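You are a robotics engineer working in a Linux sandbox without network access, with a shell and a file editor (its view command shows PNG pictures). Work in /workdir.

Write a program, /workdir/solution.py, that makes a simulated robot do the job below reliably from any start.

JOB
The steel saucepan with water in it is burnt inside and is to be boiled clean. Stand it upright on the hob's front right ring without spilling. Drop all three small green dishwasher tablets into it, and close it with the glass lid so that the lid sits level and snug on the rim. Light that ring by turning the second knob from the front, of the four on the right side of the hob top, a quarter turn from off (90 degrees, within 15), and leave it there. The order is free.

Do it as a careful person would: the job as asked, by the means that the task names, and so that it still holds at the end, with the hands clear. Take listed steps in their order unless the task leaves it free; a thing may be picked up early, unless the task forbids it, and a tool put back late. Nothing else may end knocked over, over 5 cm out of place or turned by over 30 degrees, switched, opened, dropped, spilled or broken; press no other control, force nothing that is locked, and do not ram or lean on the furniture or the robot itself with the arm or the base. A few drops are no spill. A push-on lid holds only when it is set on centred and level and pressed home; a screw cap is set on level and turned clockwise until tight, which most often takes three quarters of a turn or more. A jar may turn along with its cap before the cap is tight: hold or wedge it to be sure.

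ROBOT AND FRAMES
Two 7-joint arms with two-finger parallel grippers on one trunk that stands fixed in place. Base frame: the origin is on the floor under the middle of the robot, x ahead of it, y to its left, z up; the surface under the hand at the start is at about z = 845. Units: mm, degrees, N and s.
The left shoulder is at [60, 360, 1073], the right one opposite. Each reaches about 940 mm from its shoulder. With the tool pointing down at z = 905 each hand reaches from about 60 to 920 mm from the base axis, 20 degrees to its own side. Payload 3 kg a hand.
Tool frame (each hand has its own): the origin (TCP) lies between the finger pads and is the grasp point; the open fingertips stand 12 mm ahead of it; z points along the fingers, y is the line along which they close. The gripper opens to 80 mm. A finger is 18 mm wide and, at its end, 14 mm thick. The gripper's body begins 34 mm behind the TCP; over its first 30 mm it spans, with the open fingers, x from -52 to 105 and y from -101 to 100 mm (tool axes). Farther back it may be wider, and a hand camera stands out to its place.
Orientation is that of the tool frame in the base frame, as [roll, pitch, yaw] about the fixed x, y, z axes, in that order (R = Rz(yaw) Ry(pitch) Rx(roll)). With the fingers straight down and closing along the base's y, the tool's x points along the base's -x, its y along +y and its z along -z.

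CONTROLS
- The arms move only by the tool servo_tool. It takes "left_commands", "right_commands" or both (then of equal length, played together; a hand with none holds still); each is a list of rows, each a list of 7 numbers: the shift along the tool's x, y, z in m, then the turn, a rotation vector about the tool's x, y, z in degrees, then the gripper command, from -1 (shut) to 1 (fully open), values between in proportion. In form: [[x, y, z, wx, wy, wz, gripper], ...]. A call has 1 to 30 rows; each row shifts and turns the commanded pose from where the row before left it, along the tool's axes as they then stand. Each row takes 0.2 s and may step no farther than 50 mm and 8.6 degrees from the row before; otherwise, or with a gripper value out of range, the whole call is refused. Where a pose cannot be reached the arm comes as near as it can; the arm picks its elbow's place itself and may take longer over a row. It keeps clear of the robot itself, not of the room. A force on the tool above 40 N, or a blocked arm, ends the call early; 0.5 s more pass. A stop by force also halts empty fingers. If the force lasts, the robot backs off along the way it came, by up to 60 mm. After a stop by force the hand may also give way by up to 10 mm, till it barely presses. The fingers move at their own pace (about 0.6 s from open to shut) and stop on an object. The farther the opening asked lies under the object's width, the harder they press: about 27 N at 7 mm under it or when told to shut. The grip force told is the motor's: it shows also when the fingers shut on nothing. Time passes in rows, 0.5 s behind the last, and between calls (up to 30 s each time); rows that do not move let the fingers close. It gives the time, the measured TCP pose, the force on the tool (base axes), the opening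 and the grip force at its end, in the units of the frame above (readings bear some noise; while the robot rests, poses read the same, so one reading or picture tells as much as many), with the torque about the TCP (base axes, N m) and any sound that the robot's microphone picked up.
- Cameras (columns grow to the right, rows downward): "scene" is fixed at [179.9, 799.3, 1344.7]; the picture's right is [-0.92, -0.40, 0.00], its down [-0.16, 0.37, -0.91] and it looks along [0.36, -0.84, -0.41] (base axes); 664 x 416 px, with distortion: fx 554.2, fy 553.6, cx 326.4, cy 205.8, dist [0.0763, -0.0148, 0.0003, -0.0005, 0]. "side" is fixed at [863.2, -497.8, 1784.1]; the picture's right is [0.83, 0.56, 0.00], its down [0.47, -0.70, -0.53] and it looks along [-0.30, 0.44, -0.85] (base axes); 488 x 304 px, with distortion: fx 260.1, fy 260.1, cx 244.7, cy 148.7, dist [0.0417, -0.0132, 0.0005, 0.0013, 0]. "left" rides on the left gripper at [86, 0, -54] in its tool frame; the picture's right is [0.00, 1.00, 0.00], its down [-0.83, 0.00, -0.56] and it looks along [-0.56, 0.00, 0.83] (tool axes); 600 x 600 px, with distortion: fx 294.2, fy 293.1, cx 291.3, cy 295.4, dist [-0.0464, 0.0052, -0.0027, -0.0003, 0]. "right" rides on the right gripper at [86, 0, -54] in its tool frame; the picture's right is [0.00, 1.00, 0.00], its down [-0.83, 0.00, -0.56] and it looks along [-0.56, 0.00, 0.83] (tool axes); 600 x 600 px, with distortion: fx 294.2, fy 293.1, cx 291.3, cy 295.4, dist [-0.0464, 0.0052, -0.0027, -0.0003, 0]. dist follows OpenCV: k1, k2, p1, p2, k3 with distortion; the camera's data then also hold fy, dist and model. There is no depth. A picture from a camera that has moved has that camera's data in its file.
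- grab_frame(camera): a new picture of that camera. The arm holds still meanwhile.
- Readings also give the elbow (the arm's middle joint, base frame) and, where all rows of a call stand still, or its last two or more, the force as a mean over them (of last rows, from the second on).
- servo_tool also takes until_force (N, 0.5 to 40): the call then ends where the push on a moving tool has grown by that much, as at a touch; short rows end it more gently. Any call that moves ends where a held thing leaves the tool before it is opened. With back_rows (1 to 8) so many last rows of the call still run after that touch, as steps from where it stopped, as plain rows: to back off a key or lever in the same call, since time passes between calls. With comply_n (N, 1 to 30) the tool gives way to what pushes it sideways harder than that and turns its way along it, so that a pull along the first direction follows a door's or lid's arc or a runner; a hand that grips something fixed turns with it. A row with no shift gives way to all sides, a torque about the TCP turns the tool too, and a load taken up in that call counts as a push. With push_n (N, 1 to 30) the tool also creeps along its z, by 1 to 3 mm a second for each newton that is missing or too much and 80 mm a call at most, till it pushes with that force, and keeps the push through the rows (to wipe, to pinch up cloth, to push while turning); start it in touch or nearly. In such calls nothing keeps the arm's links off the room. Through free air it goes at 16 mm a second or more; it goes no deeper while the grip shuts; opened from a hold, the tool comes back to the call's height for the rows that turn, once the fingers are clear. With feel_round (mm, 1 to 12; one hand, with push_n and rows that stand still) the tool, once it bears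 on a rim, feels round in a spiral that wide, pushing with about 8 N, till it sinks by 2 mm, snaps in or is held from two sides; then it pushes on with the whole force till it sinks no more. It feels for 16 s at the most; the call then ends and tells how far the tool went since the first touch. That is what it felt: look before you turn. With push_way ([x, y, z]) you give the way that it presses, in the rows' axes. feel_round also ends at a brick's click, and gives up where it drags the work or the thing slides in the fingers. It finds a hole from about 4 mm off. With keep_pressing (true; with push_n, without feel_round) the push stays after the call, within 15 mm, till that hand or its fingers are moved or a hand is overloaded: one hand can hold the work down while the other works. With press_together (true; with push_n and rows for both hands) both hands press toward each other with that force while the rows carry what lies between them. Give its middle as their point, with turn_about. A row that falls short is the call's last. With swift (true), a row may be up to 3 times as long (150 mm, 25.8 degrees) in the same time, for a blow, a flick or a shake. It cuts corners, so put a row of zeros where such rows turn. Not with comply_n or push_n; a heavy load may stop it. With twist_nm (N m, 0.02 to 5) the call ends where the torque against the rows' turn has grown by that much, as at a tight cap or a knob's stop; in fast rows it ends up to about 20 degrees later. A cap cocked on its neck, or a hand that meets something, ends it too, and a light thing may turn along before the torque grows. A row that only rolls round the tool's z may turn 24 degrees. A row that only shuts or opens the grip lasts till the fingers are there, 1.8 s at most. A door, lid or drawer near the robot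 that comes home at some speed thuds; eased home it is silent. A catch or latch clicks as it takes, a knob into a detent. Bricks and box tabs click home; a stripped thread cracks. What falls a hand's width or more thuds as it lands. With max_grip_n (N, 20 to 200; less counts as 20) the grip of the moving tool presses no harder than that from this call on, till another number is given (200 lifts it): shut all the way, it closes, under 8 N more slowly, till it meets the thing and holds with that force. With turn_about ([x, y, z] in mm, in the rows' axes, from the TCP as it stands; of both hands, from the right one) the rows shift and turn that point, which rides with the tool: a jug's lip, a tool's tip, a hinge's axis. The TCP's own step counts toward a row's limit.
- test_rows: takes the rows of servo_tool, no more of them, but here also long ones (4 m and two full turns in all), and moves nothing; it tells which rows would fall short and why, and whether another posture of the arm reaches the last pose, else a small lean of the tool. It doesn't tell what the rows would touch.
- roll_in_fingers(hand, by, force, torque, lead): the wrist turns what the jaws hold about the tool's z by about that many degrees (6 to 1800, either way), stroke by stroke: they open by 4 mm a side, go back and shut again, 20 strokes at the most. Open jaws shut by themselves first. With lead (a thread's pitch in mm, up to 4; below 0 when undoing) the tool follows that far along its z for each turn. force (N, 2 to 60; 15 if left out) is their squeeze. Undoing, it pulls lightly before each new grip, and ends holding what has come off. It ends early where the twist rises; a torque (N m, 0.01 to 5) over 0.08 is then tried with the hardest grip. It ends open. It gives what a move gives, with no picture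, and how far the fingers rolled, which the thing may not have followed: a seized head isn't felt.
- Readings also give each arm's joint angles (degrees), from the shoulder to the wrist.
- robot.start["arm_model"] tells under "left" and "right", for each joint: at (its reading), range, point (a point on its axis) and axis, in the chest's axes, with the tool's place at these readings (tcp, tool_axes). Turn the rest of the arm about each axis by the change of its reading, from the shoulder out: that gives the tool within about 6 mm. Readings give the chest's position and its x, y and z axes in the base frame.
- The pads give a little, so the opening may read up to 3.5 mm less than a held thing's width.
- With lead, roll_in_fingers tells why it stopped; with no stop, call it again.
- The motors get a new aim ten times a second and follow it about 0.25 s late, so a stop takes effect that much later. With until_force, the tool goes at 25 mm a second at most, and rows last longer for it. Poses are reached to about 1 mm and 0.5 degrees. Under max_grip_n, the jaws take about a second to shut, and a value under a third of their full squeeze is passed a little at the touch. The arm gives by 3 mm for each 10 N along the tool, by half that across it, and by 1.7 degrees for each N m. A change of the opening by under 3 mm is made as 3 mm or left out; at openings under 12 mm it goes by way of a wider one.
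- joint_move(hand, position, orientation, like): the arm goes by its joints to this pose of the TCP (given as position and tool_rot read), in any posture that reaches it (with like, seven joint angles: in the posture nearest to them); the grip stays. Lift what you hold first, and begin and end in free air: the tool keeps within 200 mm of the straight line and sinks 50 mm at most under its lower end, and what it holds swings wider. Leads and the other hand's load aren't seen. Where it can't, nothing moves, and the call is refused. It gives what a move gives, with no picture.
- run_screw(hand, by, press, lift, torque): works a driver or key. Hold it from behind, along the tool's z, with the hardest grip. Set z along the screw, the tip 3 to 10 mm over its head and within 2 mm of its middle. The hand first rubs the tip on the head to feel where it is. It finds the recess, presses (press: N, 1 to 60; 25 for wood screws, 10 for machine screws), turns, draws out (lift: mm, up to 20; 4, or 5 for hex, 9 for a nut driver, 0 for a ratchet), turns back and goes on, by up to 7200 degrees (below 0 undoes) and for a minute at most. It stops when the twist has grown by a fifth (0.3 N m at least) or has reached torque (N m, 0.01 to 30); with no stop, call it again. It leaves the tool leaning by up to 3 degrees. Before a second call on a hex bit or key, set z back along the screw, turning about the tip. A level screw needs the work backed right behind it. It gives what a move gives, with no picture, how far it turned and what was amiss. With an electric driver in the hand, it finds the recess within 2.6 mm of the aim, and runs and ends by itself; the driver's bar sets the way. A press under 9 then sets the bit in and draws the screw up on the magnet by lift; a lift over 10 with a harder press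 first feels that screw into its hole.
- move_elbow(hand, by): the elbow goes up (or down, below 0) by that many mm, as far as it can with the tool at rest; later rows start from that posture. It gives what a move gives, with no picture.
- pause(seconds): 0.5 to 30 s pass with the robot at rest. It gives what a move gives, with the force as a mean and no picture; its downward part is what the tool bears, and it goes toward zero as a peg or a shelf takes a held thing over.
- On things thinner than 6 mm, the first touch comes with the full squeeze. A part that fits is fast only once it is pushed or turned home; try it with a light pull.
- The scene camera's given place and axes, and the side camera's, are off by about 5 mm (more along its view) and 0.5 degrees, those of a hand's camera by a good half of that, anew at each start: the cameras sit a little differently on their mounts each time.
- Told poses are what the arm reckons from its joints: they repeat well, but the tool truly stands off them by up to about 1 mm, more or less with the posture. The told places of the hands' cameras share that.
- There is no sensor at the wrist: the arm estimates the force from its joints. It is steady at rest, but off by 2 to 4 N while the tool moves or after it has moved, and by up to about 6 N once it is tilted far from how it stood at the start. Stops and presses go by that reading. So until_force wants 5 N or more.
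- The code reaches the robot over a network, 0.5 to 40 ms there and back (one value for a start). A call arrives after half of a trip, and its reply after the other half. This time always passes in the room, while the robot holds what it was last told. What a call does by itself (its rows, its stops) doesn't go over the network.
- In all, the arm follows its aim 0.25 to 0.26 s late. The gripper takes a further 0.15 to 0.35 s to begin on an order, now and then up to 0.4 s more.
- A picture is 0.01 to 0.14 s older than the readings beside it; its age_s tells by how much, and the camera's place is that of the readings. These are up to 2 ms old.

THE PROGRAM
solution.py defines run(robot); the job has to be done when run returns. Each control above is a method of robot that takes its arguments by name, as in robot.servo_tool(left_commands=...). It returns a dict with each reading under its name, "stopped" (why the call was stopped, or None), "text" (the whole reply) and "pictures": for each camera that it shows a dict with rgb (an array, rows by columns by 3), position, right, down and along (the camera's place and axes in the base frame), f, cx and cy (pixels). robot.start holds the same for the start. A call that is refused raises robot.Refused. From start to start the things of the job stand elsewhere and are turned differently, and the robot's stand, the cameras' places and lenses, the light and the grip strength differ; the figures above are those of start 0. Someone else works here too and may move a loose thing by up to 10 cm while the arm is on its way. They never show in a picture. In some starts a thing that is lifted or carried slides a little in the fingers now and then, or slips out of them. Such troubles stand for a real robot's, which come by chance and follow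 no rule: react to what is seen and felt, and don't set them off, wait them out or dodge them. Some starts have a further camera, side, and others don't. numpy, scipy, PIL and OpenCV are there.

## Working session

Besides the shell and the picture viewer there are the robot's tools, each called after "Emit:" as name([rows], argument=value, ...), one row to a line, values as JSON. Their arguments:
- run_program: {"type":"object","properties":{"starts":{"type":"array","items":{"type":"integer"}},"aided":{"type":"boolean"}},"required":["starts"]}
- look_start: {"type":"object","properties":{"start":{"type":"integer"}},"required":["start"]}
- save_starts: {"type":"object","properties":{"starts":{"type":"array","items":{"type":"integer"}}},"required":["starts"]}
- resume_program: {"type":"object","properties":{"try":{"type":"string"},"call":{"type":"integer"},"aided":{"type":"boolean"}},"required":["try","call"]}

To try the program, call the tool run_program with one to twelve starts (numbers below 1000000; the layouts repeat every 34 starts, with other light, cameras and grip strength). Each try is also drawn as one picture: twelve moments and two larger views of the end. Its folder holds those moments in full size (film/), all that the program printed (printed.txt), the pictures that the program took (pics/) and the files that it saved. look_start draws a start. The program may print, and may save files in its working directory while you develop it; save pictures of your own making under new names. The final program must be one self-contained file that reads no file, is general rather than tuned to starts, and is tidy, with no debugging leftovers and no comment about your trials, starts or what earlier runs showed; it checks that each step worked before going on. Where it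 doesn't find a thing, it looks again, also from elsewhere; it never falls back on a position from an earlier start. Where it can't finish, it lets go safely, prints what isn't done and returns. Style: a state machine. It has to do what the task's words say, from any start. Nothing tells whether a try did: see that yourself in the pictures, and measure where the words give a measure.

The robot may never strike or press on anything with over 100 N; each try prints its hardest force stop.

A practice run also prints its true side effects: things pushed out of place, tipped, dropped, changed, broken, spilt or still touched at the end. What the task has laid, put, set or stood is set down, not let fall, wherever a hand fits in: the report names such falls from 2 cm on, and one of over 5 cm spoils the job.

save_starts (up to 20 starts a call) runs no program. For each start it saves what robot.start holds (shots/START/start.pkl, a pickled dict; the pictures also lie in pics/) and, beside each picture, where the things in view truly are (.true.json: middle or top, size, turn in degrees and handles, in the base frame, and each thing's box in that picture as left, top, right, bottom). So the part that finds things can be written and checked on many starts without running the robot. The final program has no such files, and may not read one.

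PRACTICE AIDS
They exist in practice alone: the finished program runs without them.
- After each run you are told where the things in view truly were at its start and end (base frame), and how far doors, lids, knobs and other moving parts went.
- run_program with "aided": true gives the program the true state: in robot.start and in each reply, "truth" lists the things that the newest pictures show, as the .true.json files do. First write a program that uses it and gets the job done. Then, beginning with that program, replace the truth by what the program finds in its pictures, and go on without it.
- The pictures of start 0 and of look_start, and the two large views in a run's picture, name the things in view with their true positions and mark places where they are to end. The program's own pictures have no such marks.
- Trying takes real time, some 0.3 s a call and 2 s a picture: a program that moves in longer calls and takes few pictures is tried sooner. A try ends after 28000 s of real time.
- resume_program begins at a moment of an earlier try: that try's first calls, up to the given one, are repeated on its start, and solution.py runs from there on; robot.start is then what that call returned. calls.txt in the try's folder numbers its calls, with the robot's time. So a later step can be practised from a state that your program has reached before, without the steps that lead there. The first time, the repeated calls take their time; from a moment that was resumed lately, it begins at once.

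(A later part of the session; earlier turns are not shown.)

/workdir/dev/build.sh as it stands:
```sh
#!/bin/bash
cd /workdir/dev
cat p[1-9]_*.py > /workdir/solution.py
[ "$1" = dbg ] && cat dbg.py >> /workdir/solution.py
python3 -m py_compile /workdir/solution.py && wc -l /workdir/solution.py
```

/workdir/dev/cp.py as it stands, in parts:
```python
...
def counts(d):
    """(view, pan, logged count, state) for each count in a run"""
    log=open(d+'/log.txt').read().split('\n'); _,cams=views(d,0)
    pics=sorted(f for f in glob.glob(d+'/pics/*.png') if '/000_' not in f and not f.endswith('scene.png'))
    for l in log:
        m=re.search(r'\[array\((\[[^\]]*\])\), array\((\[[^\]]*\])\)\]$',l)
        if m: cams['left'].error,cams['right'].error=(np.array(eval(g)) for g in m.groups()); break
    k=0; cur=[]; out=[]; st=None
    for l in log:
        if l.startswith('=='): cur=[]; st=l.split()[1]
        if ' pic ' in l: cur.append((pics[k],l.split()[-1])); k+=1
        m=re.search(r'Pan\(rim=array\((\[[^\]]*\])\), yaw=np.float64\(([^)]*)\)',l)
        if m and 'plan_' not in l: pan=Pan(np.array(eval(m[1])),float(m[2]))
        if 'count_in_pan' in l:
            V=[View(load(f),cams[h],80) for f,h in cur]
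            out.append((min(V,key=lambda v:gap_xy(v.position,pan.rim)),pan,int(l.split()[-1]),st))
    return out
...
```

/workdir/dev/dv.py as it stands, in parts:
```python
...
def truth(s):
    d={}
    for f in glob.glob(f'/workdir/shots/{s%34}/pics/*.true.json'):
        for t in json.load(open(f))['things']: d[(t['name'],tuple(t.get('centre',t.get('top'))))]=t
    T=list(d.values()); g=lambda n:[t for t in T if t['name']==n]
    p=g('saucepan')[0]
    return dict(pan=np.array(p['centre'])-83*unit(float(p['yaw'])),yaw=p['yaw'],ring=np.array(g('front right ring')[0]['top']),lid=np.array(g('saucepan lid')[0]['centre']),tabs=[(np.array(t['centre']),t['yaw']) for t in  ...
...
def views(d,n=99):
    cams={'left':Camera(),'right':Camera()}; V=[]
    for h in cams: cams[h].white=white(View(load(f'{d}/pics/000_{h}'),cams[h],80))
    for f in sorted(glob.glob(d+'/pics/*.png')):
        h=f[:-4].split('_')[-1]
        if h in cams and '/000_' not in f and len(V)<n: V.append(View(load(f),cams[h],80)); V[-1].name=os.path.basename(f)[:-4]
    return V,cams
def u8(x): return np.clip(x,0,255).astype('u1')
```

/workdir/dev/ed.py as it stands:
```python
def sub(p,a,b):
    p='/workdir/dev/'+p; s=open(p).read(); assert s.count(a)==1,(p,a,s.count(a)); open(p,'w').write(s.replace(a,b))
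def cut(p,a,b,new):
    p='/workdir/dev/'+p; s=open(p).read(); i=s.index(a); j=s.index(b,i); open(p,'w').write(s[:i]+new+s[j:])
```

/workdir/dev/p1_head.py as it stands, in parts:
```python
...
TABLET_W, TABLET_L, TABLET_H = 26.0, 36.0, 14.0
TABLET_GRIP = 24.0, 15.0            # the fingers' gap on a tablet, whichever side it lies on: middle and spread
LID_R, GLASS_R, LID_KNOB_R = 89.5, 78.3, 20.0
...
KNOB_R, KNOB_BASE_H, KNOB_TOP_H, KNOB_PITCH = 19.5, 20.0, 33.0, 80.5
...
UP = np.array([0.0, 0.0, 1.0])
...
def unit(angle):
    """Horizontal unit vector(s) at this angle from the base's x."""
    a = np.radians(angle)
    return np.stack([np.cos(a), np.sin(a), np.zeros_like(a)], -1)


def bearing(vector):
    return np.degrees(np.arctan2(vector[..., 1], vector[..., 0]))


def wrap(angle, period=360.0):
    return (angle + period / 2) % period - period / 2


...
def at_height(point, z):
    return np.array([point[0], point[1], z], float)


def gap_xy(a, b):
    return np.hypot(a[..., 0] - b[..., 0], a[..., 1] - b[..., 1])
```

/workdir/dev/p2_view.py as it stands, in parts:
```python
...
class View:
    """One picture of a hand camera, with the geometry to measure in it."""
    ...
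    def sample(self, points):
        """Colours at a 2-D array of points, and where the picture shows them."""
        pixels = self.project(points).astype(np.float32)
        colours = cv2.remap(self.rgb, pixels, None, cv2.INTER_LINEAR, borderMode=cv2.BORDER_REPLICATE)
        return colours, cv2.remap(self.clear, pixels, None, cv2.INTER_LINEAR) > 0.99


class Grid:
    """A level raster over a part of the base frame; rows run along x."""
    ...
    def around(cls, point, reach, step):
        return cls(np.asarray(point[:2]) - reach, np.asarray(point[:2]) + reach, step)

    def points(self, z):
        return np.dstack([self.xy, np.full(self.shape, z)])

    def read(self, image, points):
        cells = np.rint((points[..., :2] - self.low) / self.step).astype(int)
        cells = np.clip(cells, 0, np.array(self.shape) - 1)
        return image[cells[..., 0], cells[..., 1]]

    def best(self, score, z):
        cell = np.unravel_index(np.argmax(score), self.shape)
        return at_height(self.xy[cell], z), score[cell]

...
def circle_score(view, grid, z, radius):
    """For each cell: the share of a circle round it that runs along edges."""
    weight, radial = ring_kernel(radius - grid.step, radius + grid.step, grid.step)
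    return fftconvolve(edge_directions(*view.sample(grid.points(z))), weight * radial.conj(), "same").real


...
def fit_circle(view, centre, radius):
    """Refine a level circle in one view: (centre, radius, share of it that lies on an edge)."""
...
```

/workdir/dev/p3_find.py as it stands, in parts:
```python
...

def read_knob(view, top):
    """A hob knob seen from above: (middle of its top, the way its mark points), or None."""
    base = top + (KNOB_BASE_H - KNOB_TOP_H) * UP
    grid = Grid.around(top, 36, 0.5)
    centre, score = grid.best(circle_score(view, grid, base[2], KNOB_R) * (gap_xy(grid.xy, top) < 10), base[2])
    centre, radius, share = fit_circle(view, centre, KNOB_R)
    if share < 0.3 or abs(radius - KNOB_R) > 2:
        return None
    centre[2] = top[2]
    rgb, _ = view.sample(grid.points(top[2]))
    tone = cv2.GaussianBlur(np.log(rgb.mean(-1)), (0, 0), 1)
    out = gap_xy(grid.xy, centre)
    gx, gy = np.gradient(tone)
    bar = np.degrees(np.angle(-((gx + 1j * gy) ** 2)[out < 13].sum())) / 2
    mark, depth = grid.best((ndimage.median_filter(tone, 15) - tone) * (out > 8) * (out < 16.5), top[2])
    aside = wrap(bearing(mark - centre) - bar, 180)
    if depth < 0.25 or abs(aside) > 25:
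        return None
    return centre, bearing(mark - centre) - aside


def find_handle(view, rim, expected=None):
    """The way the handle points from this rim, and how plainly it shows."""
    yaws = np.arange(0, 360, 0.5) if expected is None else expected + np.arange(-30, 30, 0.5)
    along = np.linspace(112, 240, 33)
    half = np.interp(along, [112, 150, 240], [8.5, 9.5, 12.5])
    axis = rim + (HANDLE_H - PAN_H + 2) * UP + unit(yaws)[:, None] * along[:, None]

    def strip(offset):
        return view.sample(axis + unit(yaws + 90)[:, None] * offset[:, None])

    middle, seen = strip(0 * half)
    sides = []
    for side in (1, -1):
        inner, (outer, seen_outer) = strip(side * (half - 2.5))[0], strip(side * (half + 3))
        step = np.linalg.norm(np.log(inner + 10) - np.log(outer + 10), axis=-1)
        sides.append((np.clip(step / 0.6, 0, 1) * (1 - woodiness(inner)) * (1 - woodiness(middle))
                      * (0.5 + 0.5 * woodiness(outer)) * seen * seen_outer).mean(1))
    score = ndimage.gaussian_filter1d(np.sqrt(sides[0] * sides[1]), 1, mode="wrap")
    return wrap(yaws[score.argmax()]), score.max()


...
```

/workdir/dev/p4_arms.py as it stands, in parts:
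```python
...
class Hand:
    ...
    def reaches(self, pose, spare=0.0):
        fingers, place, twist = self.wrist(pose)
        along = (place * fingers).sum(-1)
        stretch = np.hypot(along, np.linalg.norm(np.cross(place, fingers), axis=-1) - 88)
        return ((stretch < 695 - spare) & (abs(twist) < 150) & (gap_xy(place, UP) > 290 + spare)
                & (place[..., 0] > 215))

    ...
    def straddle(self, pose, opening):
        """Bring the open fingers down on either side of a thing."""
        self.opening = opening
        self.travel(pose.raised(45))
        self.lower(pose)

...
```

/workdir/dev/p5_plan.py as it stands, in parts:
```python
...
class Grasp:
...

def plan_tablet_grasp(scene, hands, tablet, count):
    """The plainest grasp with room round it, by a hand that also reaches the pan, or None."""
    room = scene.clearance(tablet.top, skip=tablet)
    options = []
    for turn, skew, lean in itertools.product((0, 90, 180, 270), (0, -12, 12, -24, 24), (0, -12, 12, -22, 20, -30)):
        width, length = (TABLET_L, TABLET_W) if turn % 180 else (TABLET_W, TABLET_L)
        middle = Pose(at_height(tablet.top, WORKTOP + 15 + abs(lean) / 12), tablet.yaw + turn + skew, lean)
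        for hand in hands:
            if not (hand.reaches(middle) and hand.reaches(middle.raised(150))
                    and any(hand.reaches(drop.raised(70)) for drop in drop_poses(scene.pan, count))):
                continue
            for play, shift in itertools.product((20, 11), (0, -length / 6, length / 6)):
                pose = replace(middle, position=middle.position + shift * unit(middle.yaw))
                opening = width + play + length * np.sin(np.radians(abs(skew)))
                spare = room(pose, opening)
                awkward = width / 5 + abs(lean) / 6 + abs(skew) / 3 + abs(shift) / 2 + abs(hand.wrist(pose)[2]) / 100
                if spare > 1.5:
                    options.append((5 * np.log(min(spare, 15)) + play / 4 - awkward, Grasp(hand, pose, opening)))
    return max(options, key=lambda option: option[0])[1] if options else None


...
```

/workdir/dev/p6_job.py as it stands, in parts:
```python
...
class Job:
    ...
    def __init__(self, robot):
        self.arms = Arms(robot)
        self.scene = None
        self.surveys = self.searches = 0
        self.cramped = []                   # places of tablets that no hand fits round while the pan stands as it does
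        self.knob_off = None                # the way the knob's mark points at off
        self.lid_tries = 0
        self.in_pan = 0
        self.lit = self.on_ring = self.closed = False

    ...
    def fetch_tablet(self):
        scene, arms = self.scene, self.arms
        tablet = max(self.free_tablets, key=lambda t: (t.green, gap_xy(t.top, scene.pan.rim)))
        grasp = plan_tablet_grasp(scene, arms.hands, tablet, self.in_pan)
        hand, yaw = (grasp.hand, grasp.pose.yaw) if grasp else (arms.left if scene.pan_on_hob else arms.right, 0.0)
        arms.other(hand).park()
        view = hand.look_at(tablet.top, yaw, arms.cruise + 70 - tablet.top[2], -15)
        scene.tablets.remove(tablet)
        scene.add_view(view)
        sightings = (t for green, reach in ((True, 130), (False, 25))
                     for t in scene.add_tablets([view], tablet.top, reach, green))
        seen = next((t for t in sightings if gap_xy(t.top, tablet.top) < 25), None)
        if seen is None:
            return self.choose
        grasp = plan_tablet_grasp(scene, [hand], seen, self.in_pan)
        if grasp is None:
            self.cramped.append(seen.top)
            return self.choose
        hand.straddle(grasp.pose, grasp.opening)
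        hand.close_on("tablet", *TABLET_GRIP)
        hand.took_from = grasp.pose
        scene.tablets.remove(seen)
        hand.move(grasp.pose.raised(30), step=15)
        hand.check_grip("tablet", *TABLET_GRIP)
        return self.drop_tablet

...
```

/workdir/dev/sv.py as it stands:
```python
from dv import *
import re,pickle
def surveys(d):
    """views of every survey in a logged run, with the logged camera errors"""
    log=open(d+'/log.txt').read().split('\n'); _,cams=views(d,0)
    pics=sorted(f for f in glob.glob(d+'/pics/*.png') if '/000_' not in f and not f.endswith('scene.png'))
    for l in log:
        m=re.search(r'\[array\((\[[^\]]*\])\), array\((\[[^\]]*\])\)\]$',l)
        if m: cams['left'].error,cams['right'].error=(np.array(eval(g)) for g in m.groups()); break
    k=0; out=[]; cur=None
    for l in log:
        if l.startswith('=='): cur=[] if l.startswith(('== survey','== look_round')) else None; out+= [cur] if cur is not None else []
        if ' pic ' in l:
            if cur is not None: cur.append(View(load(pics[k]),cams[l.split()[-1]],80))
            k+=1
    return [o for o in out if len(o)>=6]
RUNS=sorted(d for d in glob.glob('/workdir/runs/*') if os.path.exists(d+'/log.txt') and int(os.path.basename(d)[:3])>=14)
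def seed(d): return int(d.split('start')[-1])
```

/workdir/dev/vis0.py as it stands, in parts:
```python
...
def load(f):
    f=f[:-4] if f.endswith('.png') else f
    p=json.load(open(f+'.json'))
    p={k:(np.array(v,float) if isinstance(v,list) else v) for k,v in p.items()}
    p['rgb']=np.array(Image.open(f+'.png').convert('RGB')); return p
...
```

```bash
cd /workdir/dev; python3 - <<'EOF'
from ed import *
sub('p5_plan.py','(0, -12, 12, -24, 24), (0, -12, 12, -22, 20, -30)):','(0, -12, 12), (0, -12, 12, -22, 20, -30)):')
sub('p1_head.py','''TABLET_GRIP = 24.0, 15.0            # the fingers' gap on a tablet, whichever side it lies on: middle and spread''',
'''TABLET_GRIP = 27.5, 18.5            # the fingers' gap on a tablet, whichever way they hold it: middle and spread''')
EOF
cat > kn.py <<'EOF'
from sv import *
import sys
def knob_views(d):
    log=open(d+'/log.txt').read().split('\n'); _,cams=views(d,0)
    pics=sorted(f for f in glob.glob(d+'/pics/*.png') if '/000_' not in f and not f.endswith('scene.png'))
    for l in log:
        m=re.search(r'\[array\((\[[^\]]*\])\), array\((\[[^\]]*\])\)\]$',l)
        if m: cams['left'].error,cams['right'].error=(np.array(eval(g)) for g in m.groups()); break
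    k=0; out=[]
    for l,nx in zip(log,log[1:]):
        if ' pic ' in l:
            if 'read_knob' in nx: out.append((View(load(pics[k]),cams['left'],80),nx))
            k+=1
    return out
if __name__=='__main__':
    d='/workdir/runs/024_start63'; top=at_height(truth(63)['knob'],878); ims=[]
    for view,l in knob_views(d):
        base = top + (KNOB_BASE_H - KNOB_TOP_H) * UP
        grid = Grid.around(top, 36, 0.5)
        centre, score = grid.best(circle_score(view, grid, base[2], KNOB_R) * (gap_xy(grid.xy, top) < 10), base[2])
        centre, radius, share = fit_circle(view, centre, KNOB_R)
        centre[2] = top[2]
        rgb, _ = view.sample(grid.points(top[2]))
        tone = cv2.GaussianBlur(np.log(rgb.mean(-1)), (0, 0), 1)
        out = gap_xy(grid.xy, centre)
        gx, gy = np.gradient(tone)
        bar = np.degrees(np.angle(-((gx + 1j * gy) ** 2)[out < 13].sum())) / 2
        mark, depth = grid.best((ndimage.median_filter(tone, 15) - tone) * (out > 8) * (out < 16.5), top[2])
        print(centre,round(radius,1),round(share,2),'bar',round(bar),'mark',round(bearing(mark-centre)),round(depth,2))
        ims.append(cv2.resize(u8(rgb),None,fx=1.6,fy=1.6))
    while len(ims)%6: ims.append(ims[0]*0)
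    Image.fromarray(np.vstack([np.hstack(ims[i:i+6]) for i in range(0,len(ims),6)])).save('/tmp/m.png')
EOF
python3 kn.py
```

```text
[674.7 126.  878. ] 19.3 0.75 bar 86 mark 89 0.62
[675.1 125.5 878. ] 19.1 0.82 bar -3 mark 120 0.52
[673.3 125.7 878. ] 19.1 0.81 bar -3 mark 177 0.53
[672.9 126.  878. ] 19.2 0.82 bar -3 mark 134 0.57
[673.9 125.4 878. ] 19.0 0.72 bar -3 mark 132 0.56
[674.6 125.8 878. ] 19.0 0.72 bar -3 mark 133 0.6
[673.  125.9 878. ] 19.1 0.82 bar -3 mark 136 0.59
[672.9 125.6 878. ] 19.1 0.8 bar -3 mark 135 0.56
[675.  125.5 878. ] 19.2 0.87 bar -4 mark 140 0.59
[674.8 125.7 878. ] 19.1 0.7 bar -3 mark 145 0.58
[672.8 126.  878. ] 19.2 0.78 bar -3 mark 140 0.63
[673.2 125.7 878. ] 19.2 0.84 bar -4 mark 146 0.55
[675.1 125.5 878. ] 19.2 0.84 bar -3 mark 120 0.57
[675.  125.6 878. ] 19.1 0.8 bar -3 mark 176 0.53
```

View /tmp/m.png

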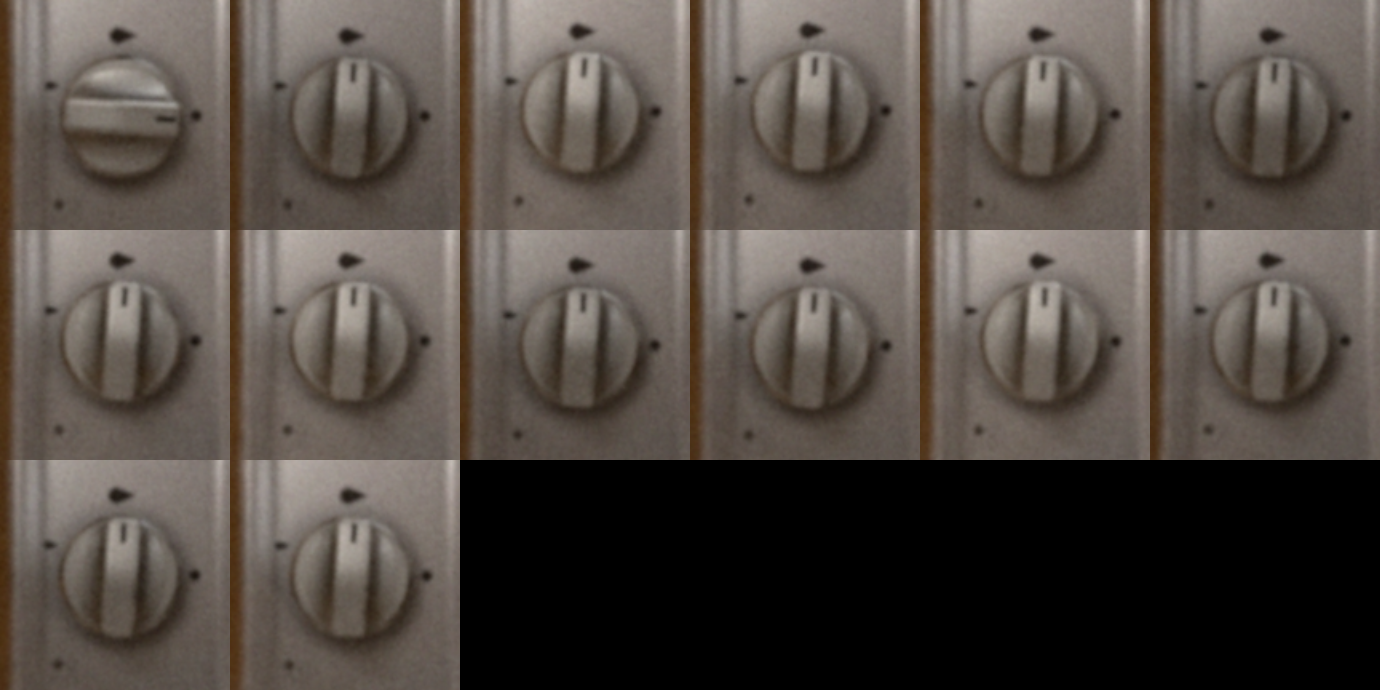

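```bash
cd /workdir/dev; python3 - <<'EOF'
from ed import *
cut('p3_find.py','''    out = gap_xy(grid.xy, centre)
    gx, gy''','''

def find_handle''','''    gx, gy = np.gradient(tone)
    bar = np.degrees(np.angle(-((gx + 1j * gy) ** 2)[gap_xy(grid.xy, centre) < 13].sum())) / 2
    along, across = ((grid.xy - centre[:2]) @ unit(bar + turn)[:2] for turn in (0, 90))
    groove = (ndimage.median_filter(tone, 15) - tone) * (abs(across) < 2.5)
    ahead, behind = (groove[abs(along - end) < 3].max() for end in (12, -12))
    if abs(ahead - behind) < 0.15:
        return None
    return centre, bar if ahead > behind else bar + 180
''')
EOF
cat > t.py <<'EOF'
from kn import *
import inspect
src=open('p3_find.py').read(); i=src.index('def read_knob'); j=src.index('def find_handle')
exec(src[i:j].replace("    if abs(ahead - behind)","    global M; M=(round(float(max(ahead,behind)),2),round(float(min(ahead,behind)),2),round(share,2))\n    if abs(ahead - behind)"))
for d in RUNS:
    top=at_height(truth(seed(d))['knob'],878); o=[]
    for view,l in knob_views(d):
        M=None; r=read_knob(view,top); o.append((None if r is None else round(wrap(r[1]-90)),*(M or ())))
    if o: print(d[14:],str(o[:4]).replace('np.float64',''))
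EOF
python3 t.py
```

```text
014_start1 [(-4, 1.11, 0.01, (0.62)), (87, 0.93, 0.02, (0.72))]
014_start21 [(-3, 1.59, 0.02, (0.52)), (87, 1.13, 0.04, (0.73))]
014_start5 [(-3, 0.77, 0.0, (0.67)), (87, 0.7, 0.01, (0.64))]
014_start9 [(-4, 1.48, 0.0, (0.68)), (86, 1.31, 0.01, (0.68))]
015_start10 [(-4, 0.53, 0.01, (0.59)), (86, 0.59, 0.01, (0.76))]
015_start11 [(-3, 1.33, 0.01, (0.68)), (87, 1.09, 0.02, (0.84))]
015_start13 [(-5, 1.21, 0.04, (0.58)), (85, 1.29, 0.03, (0.62))]
015_start15 [(-4, 1.15, 0.01, (0.65)), (86, 0.94, 0.03, (0.68))]
015_start4 [(-5, 0.63, 0.04, (0.56)), (85, 0.67, 0.03, (0.75))]
015_start6 [(-4, 1.31, 0.03, (0.6)), (85, 1.11, 0.02, (0.57))]
015_start7 [(-4, 1.01, 0.01, (0.65)), (86, 0.84, 0.02, (0.68))]Traceback (most recent call last):
  File "/workdir/dev/t.py", line 7, in <module>
    for view,l in knob_views(d):
                  ~~~~~~~~~~^^^
  File "/workdir/dev/kn.py", line 4, in knob_views
    log=open(d+'/log.txt').read().split('\n'); _,cams=views(d,0)
                                                      ~~~~~^^^^^
  File "/workdir/dev/dv.py", line 19, in views
    for h in cams: cams[h].white=white(View(load(f'{d}/pics/000_{h}'),cams[h],80))
                                            ~~~~^^^^^^^^^^^^^^^^^^^^^
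  File "/workdir/dev/vis0.py", line 5, in load
    p=json.load(open(f+'.json'))
                ~~~~^^^^^^^^^^^
FileNotFoundError: [Errno 2] No such file or directory: '/workdir/runs/018_start4/pics/000_left.json'
```

```bash
cd /workdir/dev; sed -i 's/^for d in RUNS:/for d in RUNS[11:]:\n    if not os.path.exists(d+"\/pics\/000_left.json"): continue/' t.py; python3 t.py
```

```text
019_start36 [(-4, 1.41, 0.0, (0.74)), (86, 1.34, 0.02, (0.66))]
019_start37 [(-4, 1.64, 0.01, (0.68)), (85, 1.78, 0.03, (0.71))]
019_start46 [(-3, 1.17, 0.01, (0.58)), (87, 0.94, 0.02, (0.82))]
019_start48 [(-4, 1.57, 0.02, (0.65)), (86, 1.4, 0.02, (0.82))]
019_start50 [(-5, 1.72, 0.03, (0.85)), (85, 1.75, 0.02, (0.76))]
019_start51 [(-4, 0.96, 0.01, (0.61)), (86, 0.95, 0.02, (0.69))]
019_start52 [(-4, 0.6, 0.01, (0.63)), (87, 0.58, 0.01, (0.74))]
019_start54 [(-3, 1.06, 0.0, (0.58)), (87, 0.93, 0.02, (0.68))]
019_start56 [(-3, 0.63, 0.0, (0.75)), (87, 0.6, 0.01, (0.85))]
019_start57 [(-4, 0.88, 0.01, (0.65)), (87, 0.97, 0.01, (0.73))]
019_start7 [(-3, 0.96, 0.02, (0.68)), (86, 0.84, 0.02, (0.71))]
019_start8 [(-3, 1.75, 0.01, (0.68)), (88, 1.33, 0.02, (0.66))]
020_start0 [(-4, 0.67, 0.02, (0.69)), (87, 0.63, 0.03, (0.66))]
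020_start1 [(-4, 1.22, 0.01, (0.57)), (86, 1.1, 0.02, (0.81))]
020_start10 [(-4, 0.66, 0.01, (0.67)), (87, 0.58, 0.02, (0.79))]
020_start11 [(-4, 1.18, 0.01, (0.62)), (86, 1.03, 0.02, (0.7))]
020_start2 [(-3, 1.19, 0.01, (0.66)), (86, 1.12, 0.02, (0.66))]
020_start3 [(-3, 0.69, 0.01, (0.68)), (87, 0.59, 0.02, (0.77)), (88, 0.59, 0.03, (0.86)), (87, 0.67, 0.03, (0.7))]
020_start4 [(-5, 0.63, 0.04, (0.64)), (85, 0.58, 0.01, (0.69)), (85, 0.64, 0.02, (0.78)), (-5, 0.71, 0.05, (0.66))]
020_start5 [(-3, 0.78, 0.02, (0.67)), (87, 0.74, 0.03, (0.73))]
020_start6 [(-4, 1.32, 0.04, (0.6)), (85, 1.42, 0.02, (0.7))]
020_start7 [(-4, 1.0, 0.0, (0.62)), (86, 0.87, 0.02, (0.77)), (86, 0.86, 0.02, (0.73))]
020_start8 [(-5, 1.54, 0.0, (0.68)), (85, 1.45, 0.02, (0.57))]
020_start9 [(-4, 1.46, 0.0, (0.62)), (86, 1.38, 0.01, (0.68))]
022_start1 [(-4, 0.98, 0.01, (0.53)), (87, 1.1, 0.02, (0.74))]
022_start10 [(-4, 0.63, 0.01, (0.64)), (86, 0.58, 0.01, (0.75))]
022_start11 [(-4, 1.27, 0.01, (0.66)), (87, 0.98, 0.01, (0.78))]
022_start12 [(-3, 0.8, 0.01, (0.59)), (87, 0.79, 0.02, (0.74))]
022_start13 [(-5, 1.15, 0.06, (0.52)), (84, 1.44, 0.05, (0.64))]
022_start3 [(-3, 0.7, 0.02, (0.73)), (87, 0.61, 0.03, (0.71))]
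022_start4 [(-4, 0.61, 0.02, (0.72)), (86, 0.71, 0.01, (0.68))]
022_start5 [(-3, 0.82, 0.02, (0.63)), (87, 0.75, 0.03, (0.78))]
022_start9 [(-3, 1.53, 0.0, (0.7)), (86, 1.28, 0.02, (0.7))]
023_start11 [(-4, 1.28, 0.0, (0.62)), (86, 1.03, 0.02, (0.8))]
023_start9 [(-4, 1.62, 0.01, (0.65)), (85, 1.34, 0.02, (0.64))]
024_start58 [(-3, 0.81, 0.01, (0.55)), (87, 0.79, 0.01, (0.85))]
024_start59 [(-3, 0.76, 0.01, (0.65)), (87, 0.63, 0.01, (0.76)), (87, 0.65, 0.02, (0.78)), (87, 0.72, 0.01, (0.81))]
024_start60 [(-3, 0.9, 0.01, (0.72)), (87, 0.84, 0.01, (0.74))]
024_start61 [(-4, 1.41, 0.02, (0.75)), (86, 1.32, 0.02, (0.72))]
024_start62 [(-3, 1.3, 0.02, (0.58)), (88, 1.2, 0.01, (0.78))]
024_start63 [(-4, 0.62, 0.03, (0.75)), (87, 0.52, 0.04, (0.82)), (87, 0.53, 0.02, (0.81)), (87, 0.52, 0.01, (0.82))]
024_start64 [(-4, 0.76, 0.01, (0.68)), (86, 0.75, 0.01, (0.8))]
024_start65 [(-3, 1.19, 0.0, (0.7)), (87, 1.01, 0.01, (0.68))]
024_start66 [(-3, 0.63, 0.0, (0.62)), (87, 0.53, 0.01, (0.72))]
024_start67 [(-4, 1.13, 0.02, (0.62)), (86, 1.11, 0.03, (0.64))]
024_start76 [(-5, 1.33, 0.02, (0.59)), (84, 1.3, 0.03, (0.78))]
```

```bash
cd /workdir/dev; python3 - <<'EOF'
from ed import *
sub('p5_plan.py','''def plan_tablet_grasp(scene, hands, tablet, count):
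    """The plainest grasp with room round it, by a hand that also reaches the pan, or None."""
''','''def plan_tablet_grasp(scene, hands, tablet, count, tried):
    """The plainest grasp with room round it, by a hand that also reaches the pan, or None.

    Grasps like those in `tried` come last.
    """
''')
sub('p5_plan.py','''        for hand in hands:
            if not (hand.reaches(middle)''','''        repeats = sum(gap_xy(old.position, tablet.top) < 20 and abs(wrap(old.yaw - middle.yaw, 180)) < 30
                      for old in tried)
        for hand in hands:
            if not (hand.reaches(middle)''')
sub('p5_plan.py','''                if spare > 1.5:
                    options.append((5 * np.log(min(spare, 15)) + play / 4 - awkward, Grasp(hand, pose, opening)))
''','''                if spare > 1.5:
                    merit = 5 * np.log(min(spare, 15)) + play / 4 - awkward - 20 * repeats
                    options.append((merit, Grasp(hand, pose, opening)))
''')
sub('p6_job.py','plan_tablet_grasp(scene, arms.hands, tablet, self.in_pan)','plan_tablet_grasp(scene, arms.hands, tablet, self.in_pan, self.tried)')
sub('p6_job.py','plan_tablet_grasp(scene, [hand], seen, self.in_pan)','plan_tablet_grasp(scene, [hand], seen, self.in_pan, self.tried)')
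sub('p6_job.py','''        hand.straddle(grasp.pose, grasp.opening)
''','''        self.tried.append(grasp.pose)
        hand.straddle(grasp.pose, grasp.opening)
''')
sub('p6_job.py','''        self.knob_off = None ''','''        self.tried = []                     # the poses in which a hand has gone for a tablet
        self.knob_off = None ''')
EOF
./build.sh dbg
```

```text
1373 /workdir/solution.py
```

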